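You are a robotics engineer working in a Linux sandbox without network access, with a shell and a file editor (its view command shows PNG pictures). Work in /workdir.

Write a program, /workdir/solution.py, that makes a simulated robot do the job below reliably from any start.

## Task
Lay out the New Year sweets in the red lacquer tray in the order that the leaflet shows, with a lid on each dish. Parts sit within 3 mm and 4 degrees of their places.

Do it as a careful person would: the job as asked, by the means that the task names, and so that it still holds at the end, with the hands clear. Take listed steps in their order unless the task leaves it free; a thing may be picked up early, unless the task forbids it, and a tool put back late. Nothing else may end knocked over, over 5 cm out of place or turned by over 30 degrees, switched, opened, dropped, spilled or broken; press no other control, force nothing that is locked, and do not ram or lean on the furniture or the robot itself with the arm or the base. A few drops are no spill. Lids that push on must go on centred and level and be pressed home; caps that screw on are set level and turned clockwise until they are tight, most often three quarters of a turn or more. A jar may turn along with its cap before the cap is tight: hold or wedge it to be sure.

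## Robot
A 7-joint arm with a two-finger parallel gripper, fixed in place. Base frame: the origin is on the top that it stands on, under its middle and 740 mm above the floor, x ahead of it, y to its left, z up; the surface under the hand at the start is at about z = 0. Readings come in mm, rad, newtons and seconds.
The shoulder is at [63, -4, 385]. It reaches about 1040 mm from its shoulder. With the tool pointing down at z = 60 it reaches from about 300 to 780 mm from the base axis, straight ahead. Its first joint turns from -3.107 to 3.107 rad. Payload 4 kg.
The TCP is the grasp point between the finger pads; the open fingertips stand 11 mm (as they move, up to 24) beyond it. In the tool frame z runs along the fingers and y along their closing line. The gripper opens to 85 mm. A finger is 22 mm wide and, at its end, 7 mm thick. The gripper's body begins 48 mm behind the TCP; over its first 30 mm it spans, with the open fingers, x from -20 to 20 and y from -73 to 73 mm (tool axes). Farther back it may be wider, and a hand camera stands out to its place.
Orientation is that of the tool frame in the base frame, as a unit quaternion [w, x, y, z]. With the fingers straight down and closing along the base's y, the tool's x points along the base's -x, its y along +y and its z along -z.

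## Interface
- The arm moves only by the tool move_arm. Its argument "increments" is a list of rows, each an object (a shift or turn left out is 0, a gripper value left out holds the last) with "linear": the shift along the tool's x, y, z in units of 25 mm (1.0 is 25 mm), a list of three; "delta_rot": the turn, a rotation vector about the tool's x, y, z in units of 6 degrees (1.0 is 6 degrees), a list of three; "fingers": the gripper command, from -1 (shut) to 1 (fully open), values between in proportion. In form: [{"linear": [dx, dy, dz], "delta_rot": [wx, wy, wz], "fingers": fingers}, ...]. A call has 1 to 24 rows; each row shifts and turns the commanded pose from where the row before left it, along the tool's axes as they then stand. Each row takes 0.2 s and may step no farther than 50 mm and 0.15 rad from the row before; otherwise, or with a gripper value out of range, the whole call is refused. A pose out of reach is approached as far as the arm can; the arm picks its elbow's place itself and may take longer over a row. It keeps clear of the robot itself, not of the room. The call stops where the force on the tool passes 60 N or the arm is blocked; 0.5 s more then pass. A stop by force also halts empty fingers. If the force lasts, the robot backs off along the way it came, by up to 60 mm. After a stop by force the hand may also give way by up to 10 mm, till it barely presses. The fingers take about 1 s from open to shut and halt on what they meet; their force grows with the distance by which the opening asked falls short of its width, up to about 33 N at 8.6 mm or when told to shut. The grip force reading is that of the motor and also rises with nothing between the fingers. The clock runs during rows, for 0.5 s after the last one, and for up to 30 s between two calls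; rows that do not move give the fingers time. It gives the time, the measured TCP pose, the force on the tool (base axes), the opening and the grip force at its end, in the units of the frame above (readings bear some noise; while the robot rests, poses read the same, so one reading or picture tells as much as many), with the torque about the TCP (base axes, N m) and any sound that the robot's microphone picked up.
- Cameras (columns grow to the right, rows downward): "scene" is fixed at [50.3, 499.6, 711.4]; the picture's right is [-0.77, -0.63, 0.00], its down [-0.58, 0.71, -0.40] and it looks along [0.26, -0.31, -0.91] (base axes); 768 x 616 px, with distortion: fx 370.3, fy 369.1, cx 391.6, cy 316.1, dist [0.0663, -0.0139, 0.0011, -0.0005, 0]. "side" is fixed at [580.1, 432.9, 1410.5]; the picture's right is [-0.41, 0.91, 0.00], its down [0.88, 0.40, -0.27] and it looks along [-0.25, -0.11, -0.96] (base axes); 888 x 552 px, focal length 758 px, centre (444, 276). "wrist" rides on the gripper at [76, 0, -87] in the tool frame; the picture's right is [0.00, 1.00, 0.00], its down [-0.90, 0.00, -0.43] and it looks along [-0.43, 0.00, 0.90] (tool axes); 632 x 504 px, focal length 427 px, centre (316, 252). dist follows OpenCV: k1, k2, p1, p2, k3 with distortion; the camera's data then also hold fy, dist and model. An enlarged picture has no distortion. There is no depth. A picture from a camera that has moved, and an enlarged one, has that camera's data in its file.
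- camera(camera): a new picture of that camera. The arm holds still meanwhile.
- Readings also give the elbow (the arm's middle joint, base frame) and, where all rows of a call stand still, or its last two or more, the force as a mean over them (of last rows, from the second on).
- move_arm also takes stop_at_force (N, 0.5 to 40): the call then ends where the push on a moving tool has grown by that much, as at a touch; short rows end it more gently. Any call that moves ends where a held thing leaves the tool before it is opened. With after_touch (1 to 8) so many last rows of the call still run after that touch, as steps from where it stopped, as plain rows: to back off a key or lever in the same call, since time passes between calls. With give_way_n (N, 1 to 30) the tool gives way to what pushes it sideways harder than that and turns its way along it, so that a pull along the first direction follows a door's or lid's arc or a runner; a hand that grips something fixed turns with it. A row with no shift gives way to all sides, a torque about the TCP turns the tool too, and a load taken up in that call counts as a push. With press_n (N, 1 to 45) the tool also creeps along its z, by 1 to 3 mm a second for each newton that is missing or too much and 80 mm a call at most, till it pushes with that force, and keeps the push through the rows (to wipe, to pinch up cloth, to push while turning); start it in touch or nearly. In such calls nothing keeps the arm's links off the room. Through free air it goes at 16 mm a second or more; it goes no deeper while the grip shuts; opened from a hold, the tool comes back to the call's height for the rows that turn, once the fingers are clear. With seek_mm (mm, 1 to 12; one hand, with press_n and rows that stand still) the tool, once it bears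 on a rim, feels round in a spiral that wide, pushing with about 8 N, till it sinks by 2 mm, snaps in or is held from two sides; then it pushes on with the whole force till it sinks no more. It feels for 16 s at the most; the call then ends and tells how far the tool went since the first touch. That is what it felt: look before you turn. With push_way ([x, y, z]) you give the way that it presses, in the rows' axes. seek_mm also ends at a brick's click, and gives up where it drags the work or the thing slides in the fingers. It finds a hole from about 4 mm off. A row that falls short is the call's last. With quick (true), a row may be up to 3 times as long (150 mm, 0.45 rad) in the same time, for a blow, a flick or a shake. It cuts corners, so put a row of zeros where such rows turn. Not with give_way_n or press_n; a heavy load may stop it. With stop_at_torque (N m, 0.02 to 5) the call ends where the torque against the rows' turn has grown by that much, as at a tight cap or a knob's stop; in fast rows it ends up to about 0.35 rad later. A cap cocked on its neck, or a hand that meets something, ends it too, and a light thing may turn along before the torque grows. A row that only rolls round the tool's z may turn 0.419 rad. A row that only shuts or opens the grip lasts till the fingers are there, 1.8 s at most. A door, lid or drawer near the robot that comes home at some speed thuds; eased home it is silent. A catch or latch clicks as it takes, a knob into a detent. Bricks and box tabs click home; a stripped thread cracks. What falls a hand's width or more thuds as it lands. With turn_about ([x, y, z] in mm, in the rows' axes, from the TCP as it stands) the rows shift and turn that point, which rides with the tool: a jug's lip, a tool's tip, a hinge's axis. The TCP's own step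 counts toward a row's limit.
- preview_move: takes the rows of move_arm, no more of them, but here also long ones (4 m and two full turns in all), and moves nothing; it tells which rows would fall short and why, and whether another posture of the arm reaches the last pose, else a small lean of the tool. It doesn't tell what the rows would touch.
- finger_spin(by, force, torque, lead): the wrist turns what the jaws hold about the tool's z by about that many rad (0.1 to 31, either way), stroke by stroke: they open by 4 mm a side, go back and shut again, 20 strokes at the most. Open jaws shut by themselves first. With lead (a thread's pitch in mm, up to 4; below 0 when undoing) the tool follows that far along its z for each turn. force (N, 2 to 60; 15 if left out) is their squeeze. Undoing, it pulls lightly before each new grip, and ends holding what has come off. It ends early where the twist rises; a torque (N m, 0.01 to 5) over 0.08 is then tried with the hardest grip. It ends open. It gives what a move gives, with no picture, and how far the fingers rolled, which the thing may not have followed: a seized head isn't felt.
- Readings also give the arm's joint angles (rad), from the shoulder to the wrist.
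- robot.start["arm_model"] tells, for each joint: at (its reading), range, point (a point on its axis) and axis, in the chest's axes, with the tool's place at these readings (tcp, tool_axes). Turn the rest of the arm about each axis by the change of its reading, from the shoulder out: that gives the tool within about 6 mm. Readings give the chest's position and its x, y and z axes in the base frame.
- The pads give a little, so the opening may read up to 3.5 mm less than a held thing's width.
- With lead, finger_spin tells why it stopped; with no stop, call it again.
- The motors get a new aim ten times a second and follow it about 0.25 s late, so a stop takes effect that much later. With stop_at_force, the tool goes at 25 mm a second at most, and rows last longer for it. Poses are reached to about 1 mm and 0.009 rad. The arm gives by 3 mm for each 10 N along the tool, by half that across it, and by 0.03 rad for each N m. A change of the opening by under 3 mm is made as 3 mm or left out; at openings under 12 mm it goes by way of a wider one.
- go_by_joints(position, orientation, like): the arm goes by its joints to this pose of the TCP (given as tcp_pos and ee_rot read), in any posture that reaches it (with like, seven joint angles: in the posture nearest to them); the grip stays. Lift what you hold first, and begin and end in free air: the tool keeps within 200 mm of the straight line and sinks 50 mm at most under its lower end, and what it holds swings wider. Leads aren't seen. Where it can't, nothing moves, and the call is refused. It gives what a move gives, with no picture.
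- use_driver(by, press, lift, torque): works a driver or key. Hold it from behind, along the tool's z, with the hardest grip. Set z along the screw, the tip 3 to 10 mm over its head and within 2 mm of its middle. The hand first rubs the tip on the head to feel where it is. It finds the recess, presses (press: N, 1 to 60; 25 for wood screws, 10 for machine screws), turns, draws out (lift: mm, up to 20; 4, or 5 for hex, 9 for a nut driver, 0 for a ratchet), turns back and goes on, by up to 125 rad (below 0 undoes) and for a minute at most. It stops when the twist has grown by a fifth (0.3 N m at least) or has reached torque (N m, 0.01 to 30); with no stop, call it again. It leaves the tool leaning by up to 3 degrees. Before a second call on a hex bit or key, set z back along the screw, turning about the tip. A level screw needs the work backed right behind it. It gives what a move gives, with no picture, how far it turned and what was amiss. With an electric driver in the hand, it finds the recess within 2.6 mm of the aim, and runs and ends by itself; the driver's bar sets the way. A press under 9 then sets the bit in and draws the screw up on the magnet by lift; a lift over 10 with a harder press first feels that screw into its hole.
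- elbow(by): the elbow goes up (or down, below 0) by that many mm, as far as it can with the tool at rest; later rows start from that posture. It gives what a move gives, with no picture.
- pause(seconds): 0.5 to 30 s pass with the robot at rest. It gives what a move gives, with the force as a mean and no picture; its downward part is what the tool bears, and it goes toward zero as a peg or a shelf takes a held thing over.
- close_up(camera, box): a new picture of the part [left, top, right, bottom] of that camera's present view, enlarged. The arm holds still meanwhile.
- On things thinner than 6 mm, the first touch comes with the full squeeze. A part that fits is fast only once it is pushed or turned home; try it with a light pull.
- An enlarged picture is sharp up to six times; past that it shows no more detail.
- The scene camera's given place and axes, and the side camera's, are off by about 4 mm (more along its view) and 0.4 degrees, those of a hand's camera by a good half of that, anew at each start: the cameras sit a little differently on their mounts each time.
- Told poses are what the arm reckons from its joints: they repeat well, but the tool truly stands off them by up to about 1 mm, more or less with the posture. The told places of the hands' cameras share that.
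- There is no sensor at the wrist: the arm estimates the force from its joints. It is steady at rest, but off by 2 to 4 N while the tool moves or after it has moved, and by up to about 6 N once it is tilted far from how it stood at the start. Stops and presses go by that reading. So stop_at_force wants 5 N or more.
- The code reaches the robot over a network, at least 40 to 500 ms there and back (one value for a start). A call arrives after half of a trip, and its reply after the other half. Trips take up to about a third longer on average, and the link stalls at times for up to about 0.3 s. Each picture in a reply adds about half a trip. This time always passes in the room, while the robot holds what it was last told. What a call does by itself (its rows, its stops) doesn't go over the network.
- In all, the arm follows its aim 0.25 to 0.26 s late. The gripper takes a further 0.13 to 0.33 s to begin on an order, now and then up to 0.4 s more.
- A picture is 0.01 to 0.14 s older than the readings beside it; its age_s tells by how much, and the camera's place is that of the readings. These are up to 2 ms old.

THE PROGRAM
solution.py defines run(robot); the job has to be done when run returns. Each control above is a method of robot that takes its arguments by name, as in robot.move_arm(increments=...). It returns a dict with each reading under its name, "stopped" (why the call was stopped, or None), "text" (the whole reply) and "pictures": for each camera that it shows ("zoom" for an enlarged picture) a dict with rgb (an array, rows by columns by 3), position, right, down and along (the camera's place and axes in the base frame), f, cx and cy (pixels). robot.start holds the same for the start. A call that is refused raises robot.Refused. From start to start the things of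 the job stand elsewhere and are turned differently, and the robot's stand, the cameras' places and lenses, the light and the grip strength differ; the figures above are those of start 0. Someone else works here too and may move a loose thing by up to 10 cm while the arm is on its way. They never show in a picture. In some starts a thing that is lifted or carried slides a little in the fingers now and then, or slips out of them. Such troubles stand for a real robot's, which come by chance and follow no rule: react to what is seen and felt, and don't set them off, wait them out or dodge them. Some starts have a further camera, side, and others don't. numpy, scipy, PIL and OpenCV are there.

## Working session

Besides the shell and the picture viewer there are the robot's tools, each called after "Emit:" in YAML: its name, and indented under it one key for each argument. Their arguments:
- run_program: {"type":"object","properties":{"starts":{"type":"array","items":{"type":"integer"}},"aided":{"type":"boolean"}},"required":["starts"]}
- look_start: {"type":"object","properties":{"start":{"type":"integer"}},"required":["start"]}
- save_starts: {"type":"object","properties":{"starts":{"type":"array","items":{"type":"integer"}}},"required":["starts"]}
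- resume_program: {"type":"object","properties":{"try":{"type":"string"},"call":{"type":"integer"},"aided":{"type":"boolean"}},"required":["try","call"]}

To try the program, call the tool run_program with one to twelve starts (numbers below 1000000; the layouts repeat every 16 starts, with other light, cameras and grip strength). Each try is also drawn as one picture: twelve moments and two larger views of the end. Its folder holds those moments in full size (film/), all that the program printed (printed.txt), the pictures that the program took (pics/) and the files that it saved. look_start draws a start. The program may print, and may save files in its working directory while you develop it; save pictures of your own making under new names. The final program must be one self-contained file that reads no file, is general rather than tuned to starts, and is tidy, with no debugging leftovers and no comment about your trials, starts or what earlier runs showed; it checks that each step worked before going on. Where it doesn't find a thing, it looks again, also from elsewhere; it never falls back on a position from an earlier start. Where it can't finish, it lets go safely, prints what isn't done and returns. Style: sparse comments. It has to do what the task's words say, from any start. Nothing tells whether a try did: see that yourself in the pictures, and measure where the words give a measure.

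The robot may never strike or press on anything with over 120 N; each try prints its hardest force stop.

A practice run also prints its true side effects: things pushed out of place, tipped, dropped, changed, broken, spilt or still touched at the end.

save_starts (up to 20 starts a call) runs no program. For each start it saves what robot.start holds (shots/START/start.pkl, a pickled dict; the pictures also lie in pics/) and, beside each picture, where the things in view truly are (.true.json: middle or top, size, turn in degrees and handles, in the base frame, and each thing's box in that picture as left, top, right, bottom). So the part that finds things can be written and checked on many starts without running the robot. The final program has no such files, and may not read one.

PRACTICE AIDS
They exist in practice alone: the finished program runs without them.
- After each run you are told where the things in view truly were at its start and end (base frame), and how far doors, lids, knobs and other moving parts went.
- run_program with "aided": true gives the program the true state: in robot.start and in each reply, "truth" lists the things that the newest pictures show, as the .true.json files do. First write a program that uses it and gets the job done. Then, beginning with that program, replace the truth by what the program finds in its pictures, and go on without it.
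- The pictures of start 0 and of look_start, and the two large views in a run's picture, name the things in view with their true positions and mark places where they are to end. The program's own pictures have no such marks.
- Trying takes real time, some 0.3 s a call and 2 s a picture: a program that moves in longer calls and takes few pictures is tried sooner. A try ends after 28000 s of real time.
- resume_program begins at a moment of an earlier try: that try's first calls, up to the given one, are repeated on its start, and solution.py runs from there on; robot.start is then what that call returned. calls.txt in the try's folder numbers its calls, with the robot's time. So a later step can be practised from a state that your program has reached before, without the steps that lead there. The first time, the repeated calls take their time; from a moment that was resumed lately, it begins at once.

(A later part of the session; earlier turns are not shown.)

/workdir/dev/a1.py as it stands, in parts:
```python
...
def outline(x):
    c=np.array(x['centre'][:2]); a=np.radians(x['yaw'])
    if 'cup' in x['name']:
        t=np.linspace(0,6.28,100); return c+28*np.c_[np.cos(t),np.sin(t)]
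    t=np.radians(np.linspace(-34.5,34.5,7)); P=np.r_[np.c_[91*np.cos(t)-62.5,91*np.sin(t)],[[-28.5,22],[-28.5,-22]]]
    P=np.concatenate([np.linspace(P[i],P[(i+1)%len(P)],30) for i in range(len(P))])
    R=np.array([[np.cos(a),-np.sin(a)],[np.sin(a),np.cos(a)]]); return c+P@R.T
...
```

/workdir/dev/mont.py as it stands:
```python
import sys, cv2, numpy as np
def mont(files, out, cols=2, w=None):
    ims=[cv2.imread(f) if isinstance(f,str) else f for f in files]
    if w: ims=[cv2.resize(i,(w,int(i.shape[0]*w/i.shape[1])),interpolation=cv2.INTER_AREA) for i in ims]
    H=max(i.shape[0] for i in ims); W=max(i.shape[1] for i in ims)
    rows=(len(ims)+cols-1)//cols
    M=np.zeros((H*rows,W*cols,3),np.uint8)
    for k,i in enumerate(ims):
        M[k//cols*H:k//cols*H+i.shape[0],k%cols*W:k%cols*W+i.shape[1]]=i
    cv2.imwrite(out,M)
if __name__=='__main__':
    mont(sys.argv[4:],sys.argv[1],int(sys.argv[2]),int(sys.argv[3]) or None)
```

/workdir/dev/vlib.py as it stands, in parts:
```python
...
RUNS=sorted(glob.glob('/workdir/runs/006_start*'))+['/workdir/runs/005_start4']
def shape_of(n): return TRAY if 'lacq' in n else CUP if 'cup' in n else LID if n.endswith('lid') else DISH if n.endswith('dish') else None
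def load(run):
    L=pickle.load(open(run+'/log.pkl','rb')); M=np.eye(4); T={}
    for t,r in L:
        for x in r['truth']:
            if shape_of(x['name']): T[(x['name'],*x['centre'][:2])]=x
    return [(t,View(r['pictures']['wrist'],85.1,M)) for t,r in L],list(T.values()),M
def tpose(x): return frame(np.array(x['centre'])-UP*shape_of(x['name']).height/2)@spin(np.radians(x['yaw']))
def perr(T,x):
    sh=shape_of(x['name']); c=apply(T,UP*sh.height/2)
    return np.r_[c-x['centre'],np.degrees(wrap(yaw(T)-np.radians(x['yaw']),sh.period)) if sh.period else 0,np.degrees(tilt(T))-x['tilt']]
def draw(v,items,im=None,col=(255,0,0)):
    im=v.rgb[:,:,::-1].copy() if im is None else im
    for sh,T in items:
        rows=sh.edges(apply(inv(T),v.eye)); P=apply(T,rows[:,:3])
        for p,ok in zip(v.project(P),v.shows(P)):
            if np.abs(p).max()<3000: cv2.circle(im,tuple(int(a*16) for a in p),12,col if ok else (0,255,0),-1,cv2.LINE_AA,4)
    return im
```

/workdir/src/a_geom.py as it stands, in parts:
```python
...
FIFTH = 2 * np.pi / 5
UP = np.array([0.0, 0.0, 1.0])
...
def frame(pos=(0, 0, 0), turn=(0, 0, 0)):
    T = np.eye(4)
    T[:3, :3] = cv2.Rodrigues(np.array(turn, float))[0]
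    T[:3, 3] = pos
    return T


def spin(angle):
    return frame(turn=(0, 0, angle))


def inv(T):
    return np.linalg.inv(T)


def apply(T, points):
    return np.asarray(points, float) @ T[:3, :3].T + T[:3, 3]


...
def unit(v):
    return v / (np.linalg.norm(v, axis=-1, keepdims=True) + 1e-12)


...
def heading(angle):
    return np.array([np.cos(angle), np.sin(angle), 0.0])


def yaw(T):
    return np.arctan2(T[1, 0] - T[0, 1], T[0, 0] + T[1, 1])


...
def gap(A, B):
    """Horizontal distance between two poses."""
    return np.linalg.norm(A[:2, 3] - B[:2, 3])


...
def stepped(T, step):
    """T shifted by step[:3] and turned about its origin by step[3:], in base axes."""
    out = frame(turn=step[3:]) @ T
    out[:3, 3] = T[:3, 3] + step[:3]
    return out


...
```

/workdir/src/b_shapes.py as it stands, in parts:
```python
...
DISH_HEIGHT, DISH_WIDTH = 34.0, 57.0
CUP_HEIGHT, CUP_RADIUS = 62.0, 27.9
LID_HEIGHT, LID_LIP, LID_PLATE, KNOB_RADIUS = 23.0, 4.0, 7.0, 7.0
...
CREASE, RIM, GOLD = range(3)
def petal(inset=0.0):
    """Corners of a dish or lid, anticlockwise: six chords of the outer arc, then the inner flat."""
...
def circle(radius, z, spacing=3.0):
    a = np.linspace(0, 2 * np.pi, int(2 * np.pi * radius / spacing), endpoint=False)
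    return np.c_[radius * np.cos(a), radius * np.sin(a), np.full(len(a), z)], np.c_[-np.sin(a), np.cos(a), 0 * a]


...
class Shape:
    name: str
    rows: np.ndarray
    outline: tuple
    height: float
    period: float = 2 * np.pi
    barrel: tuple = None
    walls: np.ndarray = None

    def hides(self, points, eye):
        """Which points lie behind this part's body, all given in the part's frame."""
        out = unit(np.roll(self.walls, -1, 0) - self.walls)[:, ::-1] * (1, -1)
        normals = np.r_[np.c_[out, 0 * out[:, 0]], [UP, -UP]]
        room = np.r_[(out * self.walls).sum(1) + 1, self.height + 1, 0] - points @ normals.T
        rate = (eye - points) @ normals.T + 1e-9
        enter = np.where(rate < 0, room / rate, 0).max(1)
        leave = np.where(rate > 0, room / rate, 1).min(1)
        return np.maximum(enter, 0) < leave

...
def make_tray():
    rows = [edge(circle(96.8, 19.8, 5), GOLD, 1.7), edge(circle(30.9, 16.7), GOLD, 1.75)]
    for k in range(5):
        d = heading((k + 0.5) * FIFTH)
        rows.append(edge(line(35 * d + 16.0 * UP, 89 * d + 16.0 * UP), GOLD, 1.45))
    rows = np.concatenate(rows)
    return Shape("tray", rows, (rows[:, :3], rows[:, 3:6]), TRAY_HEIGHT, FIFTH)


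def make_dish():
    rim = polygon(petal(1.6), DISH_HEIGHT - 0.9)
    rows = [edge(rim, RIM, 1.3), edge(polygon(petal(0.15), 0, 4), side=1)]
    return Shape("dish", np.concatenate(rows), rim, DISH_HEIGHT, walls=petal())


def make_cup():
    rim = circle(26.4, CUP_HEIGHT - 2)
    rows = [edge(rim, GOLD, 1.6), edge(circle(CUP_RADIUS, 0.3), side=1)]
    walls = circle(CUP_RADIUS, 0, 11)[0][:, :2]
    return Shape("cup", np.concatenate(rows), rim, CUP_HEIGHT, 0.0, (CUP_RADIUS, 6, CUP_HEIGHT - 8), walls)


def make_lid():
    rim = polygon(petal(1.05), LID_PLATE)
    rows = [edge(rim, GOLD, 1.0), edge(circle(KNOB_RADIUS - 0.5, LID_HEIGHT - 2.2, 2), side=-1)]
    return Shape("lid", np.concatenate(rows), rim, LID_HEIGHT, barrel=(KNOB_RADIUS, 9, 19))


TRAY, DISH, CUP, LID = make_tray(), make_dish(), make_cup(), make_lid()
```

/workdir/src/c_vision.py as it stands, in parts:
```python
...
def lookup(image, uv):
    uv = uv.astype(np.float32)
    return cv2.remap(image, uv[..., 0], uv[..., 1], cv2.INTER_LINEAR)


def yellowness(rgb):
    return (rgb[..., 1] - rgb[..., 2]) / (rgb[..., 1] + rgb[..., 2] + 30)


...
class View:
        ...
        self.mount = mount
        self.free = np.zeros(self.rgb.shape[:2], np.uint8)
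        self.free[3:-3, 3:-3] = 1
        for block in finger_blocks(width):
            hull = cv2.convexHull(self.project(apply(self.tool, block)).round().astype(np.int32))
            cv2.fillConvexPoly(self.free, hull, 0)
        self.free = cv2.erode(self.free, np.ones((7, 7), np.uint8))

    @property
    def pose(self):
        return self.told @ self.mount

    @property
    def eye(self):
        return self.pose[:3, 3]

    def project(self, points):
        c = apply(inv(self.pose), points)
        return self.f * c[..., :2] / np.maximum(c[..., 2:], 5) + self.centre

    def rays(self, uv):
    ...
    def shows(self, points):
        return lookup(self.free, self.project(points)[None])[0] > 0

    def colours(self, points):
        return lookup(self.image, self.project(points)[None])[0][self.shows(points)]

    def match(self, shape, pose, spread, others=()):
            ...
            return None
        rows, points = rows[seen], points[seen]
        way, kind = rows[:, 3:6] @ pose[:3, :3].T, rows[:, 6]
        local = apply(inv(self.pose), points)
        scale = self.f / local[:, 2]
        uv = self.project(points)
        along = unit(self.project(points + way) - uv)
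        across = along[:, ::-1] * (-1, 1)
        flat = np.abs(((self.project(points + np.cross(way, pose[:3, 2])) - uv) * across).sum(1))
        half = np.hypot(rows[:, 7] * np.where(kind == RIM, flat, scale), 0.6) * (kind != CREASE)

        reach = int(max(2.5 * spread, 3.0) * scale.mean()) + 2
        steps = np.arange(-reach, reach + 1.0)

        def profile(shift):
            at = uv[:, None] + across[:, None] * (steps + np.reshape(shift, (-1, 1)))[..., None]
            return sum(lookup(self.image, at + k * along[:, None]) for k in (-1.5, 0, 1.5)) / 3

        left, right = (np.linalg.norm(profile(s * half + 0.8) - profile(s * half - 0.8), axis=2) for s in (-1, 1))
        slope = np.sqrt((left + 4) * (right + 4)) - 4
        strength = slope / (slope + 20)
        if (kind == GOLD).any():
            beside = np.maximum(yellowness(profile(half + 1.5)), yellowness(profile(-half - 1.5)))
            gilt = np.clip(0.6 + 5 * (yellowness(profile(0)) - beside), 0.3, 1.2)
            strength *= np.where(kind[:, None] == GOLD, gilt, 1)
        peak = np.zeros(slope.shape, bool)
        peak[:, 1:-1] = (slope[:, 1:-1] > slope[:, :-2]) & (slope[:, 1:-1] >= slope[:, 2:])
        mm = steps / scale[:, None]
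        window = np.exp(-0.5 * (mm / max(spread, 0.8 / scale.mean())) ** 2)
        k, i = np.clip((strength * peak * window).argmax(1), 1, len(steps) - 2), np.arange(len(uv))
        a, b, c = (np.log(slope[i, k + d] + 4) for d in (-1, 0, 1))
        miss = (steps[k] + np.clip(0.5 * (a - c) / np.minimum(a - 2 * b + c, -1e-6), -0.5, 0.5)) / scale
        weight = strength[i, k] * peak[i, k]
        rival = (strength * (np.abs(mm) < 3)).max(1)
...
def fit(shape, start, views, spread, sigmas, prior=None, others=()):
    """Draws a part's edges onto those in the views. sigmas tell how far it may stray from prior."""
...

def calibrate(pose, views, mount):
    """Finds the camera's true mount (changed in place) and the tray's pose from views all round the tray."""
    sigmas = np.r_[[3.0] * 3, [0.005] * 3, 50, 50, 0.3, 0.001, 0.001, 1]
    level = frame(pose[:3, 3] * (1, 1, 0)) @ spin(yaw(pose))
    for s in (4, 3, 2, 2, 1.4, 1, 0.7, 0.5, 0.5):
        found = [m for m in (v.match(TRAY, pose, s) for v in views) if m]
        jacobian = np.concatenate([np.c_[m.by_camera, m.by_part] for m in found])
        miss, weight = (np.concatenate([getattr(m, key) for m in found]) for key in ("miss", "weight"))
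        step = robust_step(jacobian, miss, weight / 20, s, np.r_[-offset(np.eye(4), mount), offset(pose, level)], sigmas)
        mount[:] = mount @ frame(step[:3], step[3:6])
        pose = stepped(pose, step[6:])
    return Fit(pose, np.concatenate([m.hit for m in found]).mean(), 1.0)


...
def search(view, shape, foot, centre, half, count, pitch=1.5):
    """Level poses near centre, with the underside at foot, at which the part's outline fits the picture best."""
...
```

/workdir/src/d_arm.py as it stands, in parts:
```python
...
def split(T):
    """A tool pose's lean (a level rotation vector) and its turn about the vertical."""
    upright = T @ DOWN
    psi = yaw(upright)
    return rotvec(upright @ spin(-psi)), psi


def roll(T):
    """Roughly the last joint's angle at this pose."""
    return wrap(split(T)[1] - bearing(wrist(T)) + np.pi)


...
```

View /workdir/dev/v.png

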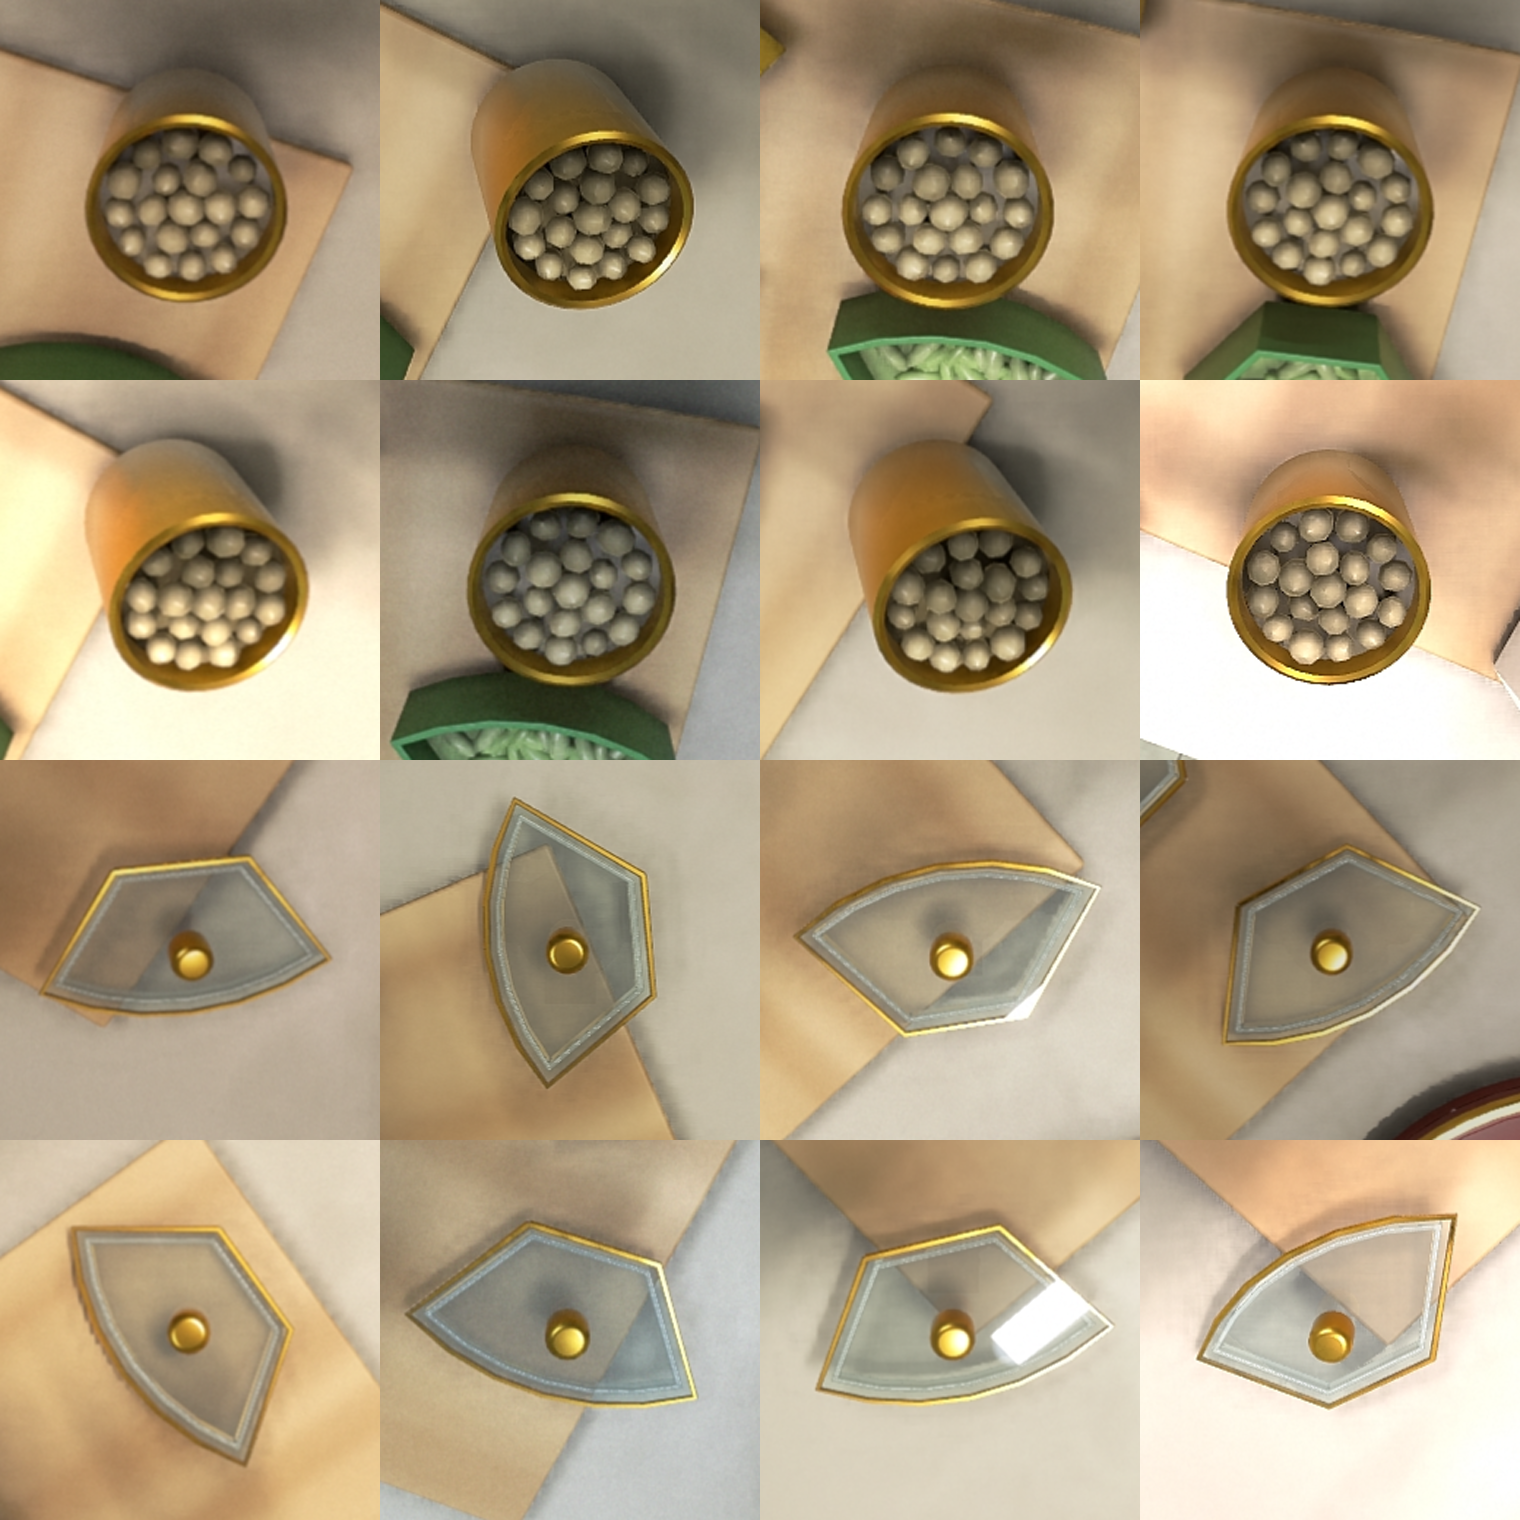

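```bash
cd /workdir && python - <<'E'
s=open('src/c_vision.py').read()
s=s.replace('''def calibrate(pose''','''def best_of(fits):
    return max(fits, key=lambda f: f.score)


def levelled(T):
    return frame(T[:3, 3]) @ spin(yaw(T))


def refine(shape, guesses, views, spread, sigmas, prior=None, others=()):
    """The best fit from several guesses, shaken out of false edges that lie next to the true ones."""
    best = best_of(fit(shape, g, views, spread, sigmas, prior, others) for g in guesses)
    pivot = frame(UP * shape.outline[0][:, 2].mean())
    for _ in range(3):
        ray = unit(best.pose[:3, 3] - views[0].eye)
        nudges = [np.r_[s * ray, 0, 0, 0] for s in (-9, -4, 4, 9)]
        nudges += [np.r_[1.8 * heading(a), 0, 0, 0] for a in np.arange(4) * np.pi / 2]
        nudges += [np.r_[0, 0, 0, 0.09 * heading(a)] for a in np.arange(4) * np.pi / 2 if sigmas[3] > 0.02]
        starts = [stepped(best.pose @ pivot, n) @ inv(pivot) for n in nudges]
        anchor = best.pose if prior is None else prior
        rival = best_of(fit(shape, g, views, 1.0, sigmas, anchor, others) for g in starts)
        if rival.score < best.score + 0.01:
            return best_of([best, rival])
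        best = rival
    return best


def settle(shape, guesses, views, spread, others=()):
    """Fits a part that rests on something; it counts as level unless a tilt fits clearly better."""
    free = refine(shape, guesses, views, spread, [30, 30, 8, 0.2, 0.2, 0.5], None, others)
    middle = frame(UP * shape.outline[0][:, 2].mean())
    level = refine(shape, [levelled(free.pose @ middle) @ inv(middle)], views, 1.5, [30, 30, 8, 1e-4, 1e-4, 0.5], None, others)
    return level if level.score > free.score - 0.04 else free


def calibrate(pose''')
open('src/c_vision.py','w').write(s)
E
cd dev && cat > t4.py <<'E'
from vlib import *
rng=np.random.default_rng(0)
if len(sys.argv)>1: CUP.rows[CUP.rows[:,6]==GOLD,7]=float(sys.argv[1])
ims=[]; E={}
for run in RUNS:
    V,T,M=load(run)
    tr=[x for x in T if 'lacq' in x['name']][0]
    f=calibrate(tpose(tr)@spin(np.pi/2+FIFTH/2),[v for t,v in V if t=='tray'],M)
    for t,v in V:
        if t in('tray','survey'): continue
        x=[x for x in T if t.startswith(x['name']) and abs(x['centre'][0]-int(t.split()[-2]))+abs(x['centre'][1]-int(t.split()[-1]))<4][0]
        sh=shape_of(x['name'])
        if len(sys.argv)>1 and sh is not CUP: continue
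        t0=time.time()
        g=[f.pose for f in search(v,sh,8,tpose(x)[:3,3]+rng.normal(0,8,3),30,2)]
        f=settle(sh,g,[v],3)
        e=perr(f.pose,x); bad=np.abs(e).max()>1.8 or f.score<.75
        E.setdefault(sh.name,[]).append(np.r_[e,f.score,time.time()-t0])
        if bad or sh is CUP: print(run[-7:],t.split()[0],x['tilt'],e,round(f.score,2),round(f.share,2),'BAD'*int(bad))
        if bad: ims.append(draw(v,[(sh,f.pose)])[80:,100:532])
for k,e in E.items(): print(k,np.mean(e,0),np.std(e,0),np.min(e,0)[5])
if ims: mont(ims[:6],'/workdir/dev/v.png',3)
E
python t4.py; python t4.py 2.0
```

```text
start17 gold 0 [ 1.05 -0.33 -0.92  0.    0.  ] 0.83 1.0 
start17 clear 10 [ 0.87 -0.41 -2.5   0.18  0.35] 0.94 1.0 BAD
start18 gold 15 [-0.9   0.13 -0.35  0.    0.03] 0.85 1.0 
start19 gold 0 [ 0.54 -0.14  0.47  0.    0.  ] 0.8 1.0 
start22 gold 0 [-0.14  0.46 -0.16  0.    0.  ] 0.86 1.0 
start24 gold 15 [ 0.22  1.24 -0.61  0.    0.18] 0.82 1.0 
start24 clear 0 [ 0.6   0.93 -2.53  0.18  1.45] 0.83 1.0 BAD
start26 white 10 [  5.4   -5.41   7.13  -0.47 -10.  ] 0.8 1.0 BAD
start26 gold 0 [-0.19  0.21 -0.04  0.    0.  ] 0.83 1.0 
start31 white 0 [-1.98  1.05  0.03 -0.28  0.  ] 0.9 1.0 BAD
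start31 gold 16 [-0.82  0.71  0.34  0.   -0.17] 0.81 1.0 
start31 clear 0 [-0.13  0.99 -1.92  0.34  0.  ] 0.91 1.0 BAD
_start4 white 16 [ -0.77   8.44   5.88  -3.41 -16.  ] 0.8 1.0 BAD
_start4 green 9 [2.84 4.17 2.22 1.35 4.81] 0.76 1.0 BAD
_start4 gold 0 [ 0.07  0.72 -0.27  0.    0.  ] 0.83 1.0 
dish [ 0.01  0.18  0.15 -0.05 -0.59  0.98  0.21] [1.22 1.81 1.56 0.64 3.03 0.06 0.05] 0.760259211063385
cup [-0.02  0.38 -0.19  0.    0.01  0.83  0.34] [0.61 0.48 0.43 0.   0.09 0.02 0.1 ] 0.7964140176773071
lid [-0.12  0.04 -0.75  0.02  0.04  0.96  0.33] [0.63 0.66 0.6  0.27 0.24 0.04 0.09] 0.8258851170539856
start17 gold 0 [ 1.23  0.2  -3.13  0.    0.42] 0.82 1.0 BAD
start18 gold 15 [-0.77  0.35 -1.86  0.   -0.19] 0.81 1.0 BAD
start19 gold 0 [ 0.59 -0.05 -1.92  0.    0.86] 0.8 1.0 BAD
start22 gold 0 [ 0.1   0.78 -2.32  0.    0.  ] 0.82 1.0 BAD
start24 gold 15 [ 0.04  1.46 -1.31  0.    0.76] 0.75 1.0 
start26 gold 0 [ 0.04  0.55 -2.35  0.    0.  ] 0.79 1.0 BAD
start31 gold 16 [-1.02  0.87 -0.05  0.    0.49] 0.75 1.0 BAD
_start4 gold 0 [-0.23  1.2  -3.76  0.    0.  ] 0.84 1.0 BAD
cup [-0.    0.67 -2.09  0.    0.29  0.8   0.46] [0.67 0.48 1.05 0.   0.37 0.03 0.1 ] 0.748681902885437
```

```bash
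cd /workdir && python - <<'E'
s=open('src/c_vision.py').read()
s=s.replace('''    free = refine(shape, guesses, views, spread, [30, 30, 8, 0.2, 0.2, 0.5], None, others)
    middle = frame(UP * shape.outline[0][:, 2].mean())
''','''    middle = frame(UP * shape.outline[0][:, 2].mean())
    leans = [(0, 0, 0)] + [0.2 * heading(a) for a in np.arange(6) * np.pi / 3]
    guesses = [stepped(g @ middle, np.r_[0, 0, 0, lean]) @ inv(middle) for g in guesses for lean in leans]
    free = refine(shape, guesses, views, spread, [30, 30, 8, 0.2, 0.2, 0.5], None, others)
''')
open('src/c_vision.py','w').write(s)
E
cd dev; python t4.py
```

```text
start17 gold 0 [ 1.05 -0.33 -0.92  0.    0.  ] 0.83 1.0 
start17 clear 10 [ 0.88 -0.42 -2.58  0.22  0.24] 0.95 1.0 BAD
start18 gold 15 [-0.89  0.13 -0.4   0.    0.06] 0.86 1.0 
start19 gold 0 [ 0.54 -0.14  0.47  0.    0.  ] 0.8 1.0 
start22 gold 0 [-0.14  0.46 -0.16  0.    0.  ] 0.86 1.0 
start24 gold 15 [ 0.23  1.2  -0.4   0.    0.17] 0.83 1.0 
start24 clear 0 [ 0.6   0.93 -2.53  0.18  1.45] 0.83 1.0 BAD
start26 white 10 [  5.4   -5.41   7.13  -0.47 -10.  ] 0.8 1.0 BAD
start26 gold 0 [-0.19  0.22 -0.04  0.    0.  ] 0.83 1.0 
start31 white 0 [-1.98  1.05  0.03 -0.28  0.  ] 0.9 1.0 BAD
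start31 gold 16 [-0.83  0.7   0.39  0.   -0.17] 0.82 1.0 
start31 clear 0 [ 0.    0.97 -2.01  0.36  0.  ] 0.9 1.0 BAD
_start4 white 16 [ -0.77   8.43   5.86  -3.41 -16.  ] 0.8 1.0 BAD
_start4 green 9 [2.84 4.17 2.22 1.35 4.81] 0.76 1.0 BAD
_start4 gold 0 [ 0.07  0.72 -0.27  0.    0.  ] 0.83 1.0 
dish [-0.01  0.18  0.12 -0.04 -0.6   0.98  0.34] [1.23 1.8  1.58 0.64 3.03 0.06 0.03] 0.760259211063385
cup [-0.02  0.37 -0.17  0.    0.01  0.83  0.5 ] [0.61 0.47 0.42 0.   0.09 0.02 0.08] 0.7967020273208618
lid [-0.12  0.05 -0.76  0.02  0.03  0.96  0.51] [0.63 0.66 0.61 0.27 0.24 0.04 0.06] 0.8255885243415833
```

View /workdir/dev/v.png

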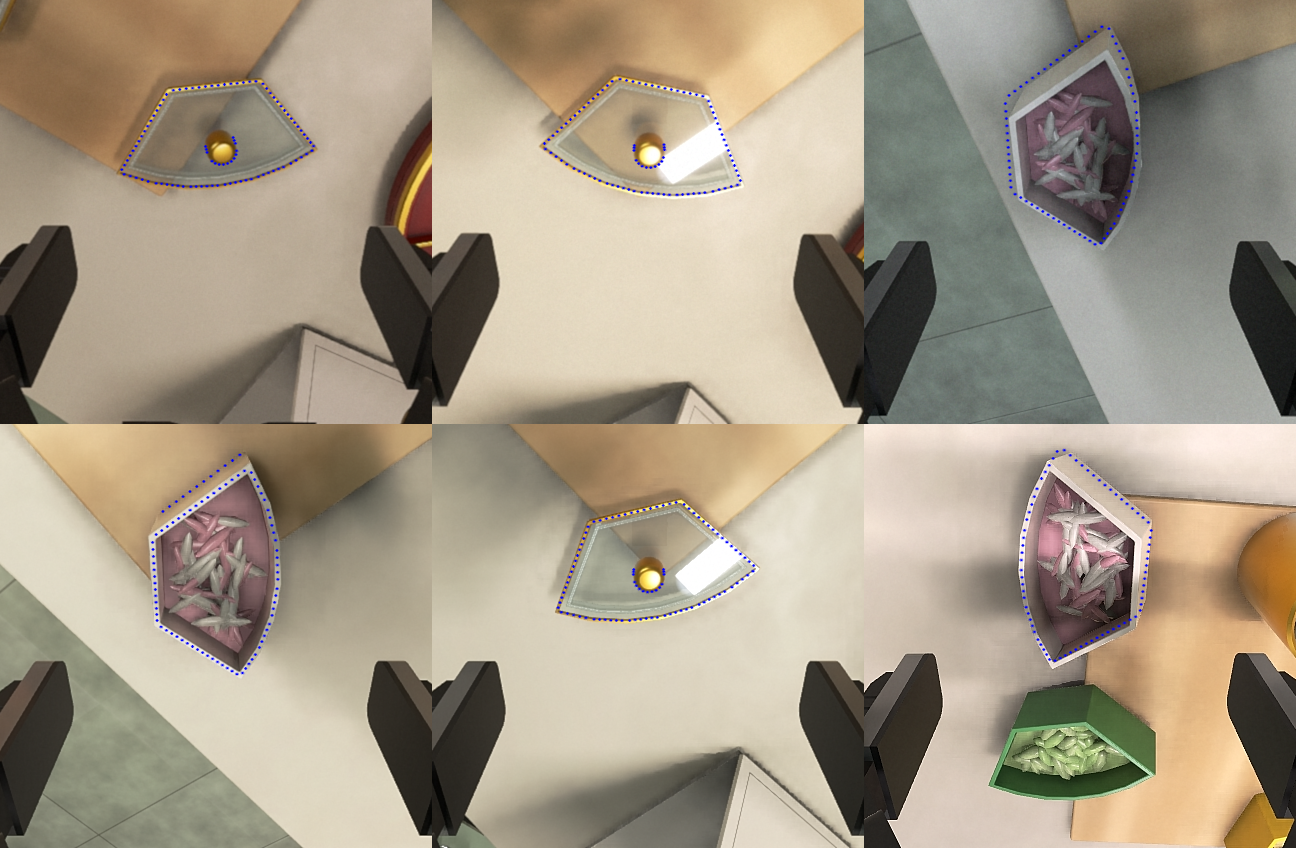

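```bash
cd /workdir && python - <<'E'
s=open('src/c_vision.py').read()
a=s.index('def refine('); b=s.index('def calibrate(')
s=s[:a]+'''def refine(shape, guesses, views, spread, sigmas, prior=None, others=(), tries=12):
    """The best fit from the guesses and from scattered starts, as false edges lie close to the true ones."""
    best = best_of(fit(shape, g, views, spread, sigmas, prior, others) for g in guesses)
    prior = best.pose if prior is None else prior
    chance = np.random.default_rng(0)
    for k in range(8 * tries):
        if k >= tries and best.score > shape.good:
            break
        size = spread * (0.3, 0.6, 1.0)[k % 3]
        shift = chance.normal(0, 1.3, 3) + chance.normal(0, 2) * unit(best.pose[:3, 3] - views[0].eye)
        nudge = np.clip(size * np.r_[shift, chance.normal(0, (0.045, 0.045, 0.015))], np.multiply(sigmas, -2), np.multiply(sigmas, 2))
        start = stepped(best.pose @ shape.rim, nudge) @ inv(shape.rim)
        best = best_of([best, fit(shape, start, views, max(size, 1.0), sigmas, prior, others)])
    return best


def settle(shape, guesses, views, spread, others=()):
    """Fits a part that rests on something; it counts as level unless a tilt fits clearly better."""
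    free = refine(shape, guesses, views, spread, [30, 30, 8, 0.2, 0.2, 0.5], None, others)
    level = levelled(free.pose @ shape.rim) @ inv(shape.rim)
    level = refine(shape, [level], views, 1.5, [30, 30, 8, 1e-4, 1e-4, 0.5], None, others, 2)
    return level if level.score > free.score - 0.04 else free


'''+s[b:]
open('src/c_vision.py','w').write(s)
s=open('src/b_shapes.py').read()
s=s.replace('''    height: float
    period''','''    height: float
    good: float
    period''')
s=s.replace('''    def hides(self''','''    @property
    def rim(self):
        return frame(UP * self.outline[0][:, 2].mean())

    def hides(self''')
s=s.replace("TRAY_HEIGHT, FIFTH)","TRAY_HEIGHT, 0.75, FIFTH)").replace("rim, DISH_HEIGHT, walls","rim, DISH_HEIGHT, 0.9, walls").replace("rim, CUP_HEIGHT, 0.0,","rim, CUP_HEIGHT, 0.78, 0.0,").replace("rim, LID_HEIGHT, barrel","rim, LID_HEIGHT, 0.88, barrel")
open('src/b_shapes.py','w').write(s)
E
cd dev; python t4.py
```

```text
start17 gold 0 [ 1.05 -0.33 -0.92  0.    0.  ] 0.83 1.0 
start17 clear 10 [ 0.87 -0.41 -2.49  0.18  0.36] 0.94 1.0 BAD
start18 gold 15 [-0.9   0.17 -0.5   0.    0.05] 0.85 1.0 
start19 gold 0 [ 0.54 -0.14  0.47  0.    0.  ] 0.8 1.0 
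start22 gold 0 [-0.14  0.46 -0.16  0.    0.  ] 0.86 1.0 
start24 gold 15 [ 0.22  1.24 -0.62  0.    0.18] 0.82 1.0 
start24 clear 0 [ 0.72  1.2  -3.45  0.64  0.  ] 0.77 1.0 BAD
start26 gold 0 [-0.19  0.21 -0.04  0.    0.  ] 0.83 1.0 
start31 white 0 [-4.49  1.23 -7.13  0.38  2.76] 0.95 1.0 BAD
start31 gold 16 [-0.82  0.71  0.34  0.   -0.17] 0.81 1.0 
_start4 gold 0 [ 0.07  0.72 -0.27  0.    0.  ] 0.83 1.0 
dish [-0.23  0.03 -0.45  0.04 -0.01  0.99  0.23] [0.99 0.61 1.15 0.3  0.56 0.02 0.1 ] 0.9020905494689941
cup [-0.02  0.38 -0.21  0.    0.01  0.83  0.32] [0.61 0.48 0.44 0.   0.09 0.02 0.1 ] 0.7963724732398987
lid [-0.12  0.05 -0.74  0.02  0.    0.96  0.35] [0.63 0.67 0.68 0.28 0.07 0.04 0.28] 0.7665596604347229
```

```bash
cd /workdir && python - <<'E'
s=open('src/c_vision.py').read()
s=s.replace('''        flat = np.abs(((self.project(points + np.cross(way, pose[:3, 2])) - uv) * across).sum(1))
''','''        outward = ((self.project(points + np.cross(way, pose[:3, 2])) - uv) * across).sum(1)
''').replace("np.where(kind == RIM, flat, scale)","np.where(kind == RIM, outward, scale)")
s=s.replace('''        peak = np.zeros(slope.shape''','''        if (kind == RIM).any():
            top, inside = profile(0).max(2), profile(-np.sign(outward) * (half + 1.5)).max(2)
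            strength *= np.where(kind[:, None] == RIM, np.clip(0.8 + 3 * (top - inside) / (top + inside + 30), 0.35, 1.1), 1)
        peak = np.zeros(slope.shape''')
open('src/c_vision.py','w').write(s)
E
cd dev; python t4.py | grep -v gold
```

```text
start17 clear 10 [ 0.87 -0.41 -2.49  0.18  0.36] 0.94 1.0 BAD
start24 clear 0 [ 0.72  1.2  -3.45  0.64  0.  ] 0.77 1.0 BAD
start31 white 0 [-1.99  1.06 -0.01 -0.28  0.  ] 0.9 1.0 BAD
dish [-0.16  0.03 -0.26  0.03 -0.08  0.99  0.28] [0.77 0.61 0.42 0.3  0.34 0.02 0.08] 0.895336389541626
cup [-0.02  0.38 -0.21  0.    0.01  0.83  0.31] [0.61 0.48 0.44 0.   0.09 0.02 0.1 ] 0.7963724732398987
lid [-0.12  0.05 -0.74  0.02  0.    0.96  0.34] [0.63 0.67 0.68 0.28 0.07 0.04 0.3 ] 0.7665596604347229
```

```bash
cd /workdir/dev && cat > s6.py <<'E'
from vlib import *
def inside(sh,z):
    g=np.mgrid[-28:29:3,-50:51:3].reshape(2,-1).T
    w=petal(8); out=unit(np.roll(w,-1,0)-w)[:,::-1]*(1,-1)
    g=g[((g@out.T-(out*w).sum(1))<0).all(1)]
    return np.c_[g,np.full(len(g),z)]
for run in RUNS[:8]:
    V,T,M=load(run)
    S=[v for t,v in V if t=='survey']
    tr=[x for x in T if 'lacq' in x['name']][0]
    tray=calibrate(tpose(tr)@spin(np.pi/2+FIFTH/2),[v for t,v in V if t=='tray'],M).pose
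    t0=time.time(); C=[]
    for sh in (DISH,LID,CUP):
        c=sorted([f for v in S for f in search(v,sh,8,v.eye,380,16,2.0) if f.score>.38 and gap(f.pose,tray)>90],key=lambda f:-f.score)
        keep=[]
        for f in c:
            if sum(gap(f.pose,k.pose)<25 for k in keep)<2: keep.append(f)
        for f in keep:
            vs=[v for v in S if v.shows(apply(f.pose,sh.outline[0])).mean()>.5]
            if vs:
                g=fit(sh,f.pose,vs,4,[30,30,6,.15,.15,.5]); C.append((sh,g,f.score,len(vs)))
    print(run[-7:],len(C),round(time.time()-t0,1))
    for sh in (DISH,LID,CUP):
        X=[x for x in T if shape_of(x['name']) is sh]
        def ok(f,x): 
            e=perr(f.pose,x); return np.hypot(*e[:2])<10 and abs(e[3])<12
        c=[k for k in C if k[0] is sh]
        best=[max([(round(float(k[1].score),2),k[3]) for k in c if ok(k[1],x)]+[(0,0)]) for x in X]
        near=lambda k:[x['name'][:5] for x in T if gap(k[1].pose,tpose(x))<35]
        false=sorted([(round(float(k[1].score),2),k[3],*near(k)) for k in c if not any(gap(k[1].pose,tpose(x))<35 for x in X)])[::-1][:3]
        print('   ',sh.name,best,'false',false)
E
python s6.py
```

```text
start17 82 6.1
    dish [(0.97, 2), (0.88, 2), (0.97, 2), (1.0, 2), (1.0, 3)] false [(0.52, 3, 'clear'), (0.51, 1, 'clear'), (0.49, 1, 'clear')]
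    lid [(0.85, 3), (0.63, 2), (0.68, 1), (0.83, 1), (0, 0)] false [(0.62, 2, 'green'), (0.62, 2, 'green'), (0.56, 2, 'white')]
    cup [(0.56, 3)] false [(0.53, 2, 'white'), (0.51, 2, 'yello'), (0.48, 2, 'green')]
start18 98 6.6
    dish [(0.96, 1), (0, 0), (0.96, 2), (1.0, 2), (0.97, 2)] false [(0.66, 3, 'clear'), (0.5, 3, 'clear'), (0.48, 3, 'clear')]
    lid [(0.82, 3), (0.69, 3), (0.75, 3), (0.77, 4), (0.57, 3)] false [(0.81, 1, 'white'), (0.52, 2, 'yello'), (0.49, 2, 'blue ')]
    cup [(0.71, 2)] false [(0.59, 1), (0.47, 1, 'white'), (0.46, 1, 'blue ')]
start19 97 6.3
    dish [(1.0, 2), (1.0, 1), (0.95, 2), (1.0, 2), (0.95, 1)] false [(0.67, 2, 'clear'), (0.6, 1, 'clear'), (0.58, 2, 'clear')]
    lid [(0.79, 3), (0.79, 2), (0.67, 2), (0.85, 3), (0.78, 1)] false [(0.59, 1, 'orang'), (0.55, 1, 'blue '), (0.5, 1)]
    cup [(0.79, 2)] false [(0.5, 1, 'blue '), (0.5, 1), (0.49, 1)]
start22 78 5.5
    dish [(0.86, 1), (0, 0), (0.95, 2), (1.0, 2), (0.76, 1)] false [(0.77, 1, 'clear'), (0.7, 2, 'clear'), (0.7, 2, 'clear')]
    lid [(0.69, 3), (0.8, 2), (0.67, 1), (0.83, 3), (0.81, 1)] false [(0.79, 1, 'white'), (0.6, 1, 'blue '), (0.47, 2, 'green')]
    cup [(0.88, 2)] false [(0.47, 1), (0.45, 1, 'white'), (0.44, 1, 'blue ')]
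start24 112 6.5
    dish [(0.91, 1), (0.86, 1), (0.85, 2), (0.98, 2), (0.96, 1)] false [(0.53, 3, 'clear'), (0.49, 3, 'clear'), (0.48, 1)]
    lid [(0.68, 3), (0.73, 3), (0.7, 3), (0.87, 3), (0.86, 3)] false [(0.54, 2, 'blue '), (0.49, 1, 'white'), (0.47, 1, 'white')]
    cup [(0.71, 2)] false [(0.49, 1, 'white'), (0.43, 1), (0.42, 1)]
start26 84 5.7
    dish [(0.87, 2), (1.0, 1), (0.99, 2), (1.0, 2), (1.0, 2)] false [(0.74, 1, 'clear'), (0.61, 2, 'clear'), (0.56, 2, 'clear')]
    lid [(0.94, 2), (0.75, 2), (0.71, 1), (0.87, 1), (0.85, 1)] false [(0.67, 1, 'orang'), (0.6, 3, 'green'), (0.57, 2, 'blue ')]
    cup [(0.55, 3)] false [(0.51, 2, 'white'), (0.51, 1), (0.49, 2, 'blue ')]
start31 135 7.6
    dish [(0.84, 2), (1.0, 1), (1.0, 2), (1.0, 2), (0.96, 2)] false [(0.78, 2, 'clear'), (0.78, 2, 'clear'), (0.63, 3, 'clear')]
    lid [(0.8, 4), (0.63, 3), (0.86, 2), (0.82, 4), (0.87, 4)] false [(0.6, 2, 'blue '), (0.54, 2, 'white'), (0.5, 2, 'yello')]
    cup [(0.65, 2)] false [(0.47, 2, 'yello'), (0.46, 2), (0.46, 1, 'white')]
_start4 141 7.7
    dish [(0.78, 1), (0.97, 1), (0.98, 2), (1.0, 3), (0.99, 2)] false [(0.51, 3, 'clear'), (0.5, 4, 'clear'), (0.5, 3, 'clear')]
    lid [(0.72, 3), (0.63, 3), (0.64, 4), (0.91, 3), (0.81, 4)] false [(0.6, 1, 'white'), (0.59, 2, 'green'), (0.54, 1)]
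    cup [(0.48, 1)] false [(0.55, 1), (0.51, 2, 'blue '), (0.51, 2)]
```

```bash
cd /workdir/dev && cat > s7.py <<'E'
from vlib import *
def inside(z):
    g=np.mgrid[-28:29:2.5,-50:51:2.5].reshape(2,-1).T
    w=petal(9); out=unit(np.roll(w,-1,0)-w)[:,::-1]*(1,-1)
    g=g[((g@out.T-(out*w).sum(1))<0).all(1)]
    return np.c_[g,np.full(len(g),z)]
R={}
for run in RUNS[:8]:
    V,T,M=load(run)
    S=[v for t,v in V if t=='survey']
    tr=[x for x in T if 'lacq' in x['name']][0]
    tray=calibrate(tpose(tr)@spin(np.pi/2+FIFTH/2),[v for t,v in V if t=='tray'],M).pose
    for t,h in V:
        if t in('tray','survey'): continue
        x=[x for x in T if t.startswith(x['name']) and abs(x['centre'][0]-int(t.split()[-2]))+abs(x['centre'][1]-int(t.split()[-1]))<4][0]
        sh=shape_of(x['name']); P=settle(sh,[tpose(x)],[h],3).pose
        for v in S+[h]:
            if v.shows(apply(P,sh.outline[0])).mean()<.8: continue
            Q=fit(sh,P,[v],1.5,[2,2,.3,.01,.01,.02]).pose
            rim=np.median(v.colours(apply(Q,sh.outline[0])),0)
            pts=inside(sh.rim[2,3]-(4 if sh is DISH else 0)) if sh is not CUP else np.concatenate([circle(r,56)[0] for r in (4,8,12,16)])
            if sh is not CUP: pts=pts[np.hypot(*pts[:,:2].T)>12]
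            p=apply(Q,pts); c=lookup(v.image,v.project(p)[None])[0]
            tex=np.median(sum(np.abs(lookup(v.image,v.project(p+d)[None])[0]-c).sum(1) for d in ((3,0,0),(0,3,0)))/(c.sum(1)+30))
            knob=v.colours(apply(Q,np.concatenate([circle(r,19,1)[0] for r in (2,4,5)])))
            R.setdefault(t.split()[0],[]).append((run[-2:],v is h,rim,np.median(c,0),tex,np.median(yellowness(knob)) if len(knob) else np.nan,np.median(yellowness(c))))
pickle.dump(R,open('col.pkl','wb'))
def chroma(c): c=np.log(c+8); return np.stack([c[...,0]-c[...,1],c[...,1]-c[...,2]],-1)
for k,r in R.items():
    rim=chroma(np.array([x[2] for x in r])); fill=chroma(np.array([x[3] for x in r])); o=np.array([x[4:] for x in r])
    print(k,len(r),'rim',rim.min(0),rim.max(0),'fill',fill.min(0),fill.max(0),'\n      tex,knob,fillY',np.nanmin(o,0),np.nanmax(o,0),'d',np.nanmin(o[:,1]-o[:,2]).round(2),np.nanmax(o[:,1]-o[:,2]).round(2))
E
python s7.py
```

```text
white 18 rim [-0.02 -0.02] [0.07 0.1 ] fill [ 0.11 -0.09] [0.24 0.05] 
      tex,knob,fillY [ 0.15 -0.02 -0.04] [0.31 0.05 0.02] d 0.01 0.04
green 24 rim [-0.46  0.08] [-0.05  0.47] fill [-0.2   0.27] [-0.06  0.4 ] 
      tex,knob,fillY [0.15 0.13 0.11] [0.37 0.19 0.19] d -0.03 0.04
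gold 25 rim [0.14 0.61] [0.3  1.06] fill [0.03 0.16] [0.15 0.3 ] 
      tex,knob,fillY [0.24 0.08 0.08] [0.6  0.2  0.14] d -0.01 0.08
orange 13 rim [0.35 0.33] [0.61 0.67] fill [0.4  0.71] [0.63 1.14] 
      tex,knob,fillY [0.26 0.32 0.29] [0.42 0.48 0.48] d -0.09 0.08
blue 19 rim [-0.33 -0.48] [ 0.01 -0.05] fill [ 0.54 -0.08] [0.9  0.06] 
      tex,knob,fillY [ 0.35 -0.03 -0.03] [0.64 0.03 0.03] d -0.0 0.01
yellow 24 rim [0.01 0.21] [0.2  1.02] fill [0.07 0.33] [0.2  0.53] 
      tex,knob,fillY [0.14 0.17 0.14] [0.27 0.23 0.22] d -0.01 0.04
clear 122 rim [0.01 0.08] [0.29 0.78] fill [-0.01 -0.  ] [0.14 0.24] 
      tex,knob,fillY [0.   0.03 0.  ] [0.07 0.44 0.11] d -0.02 0.39
```

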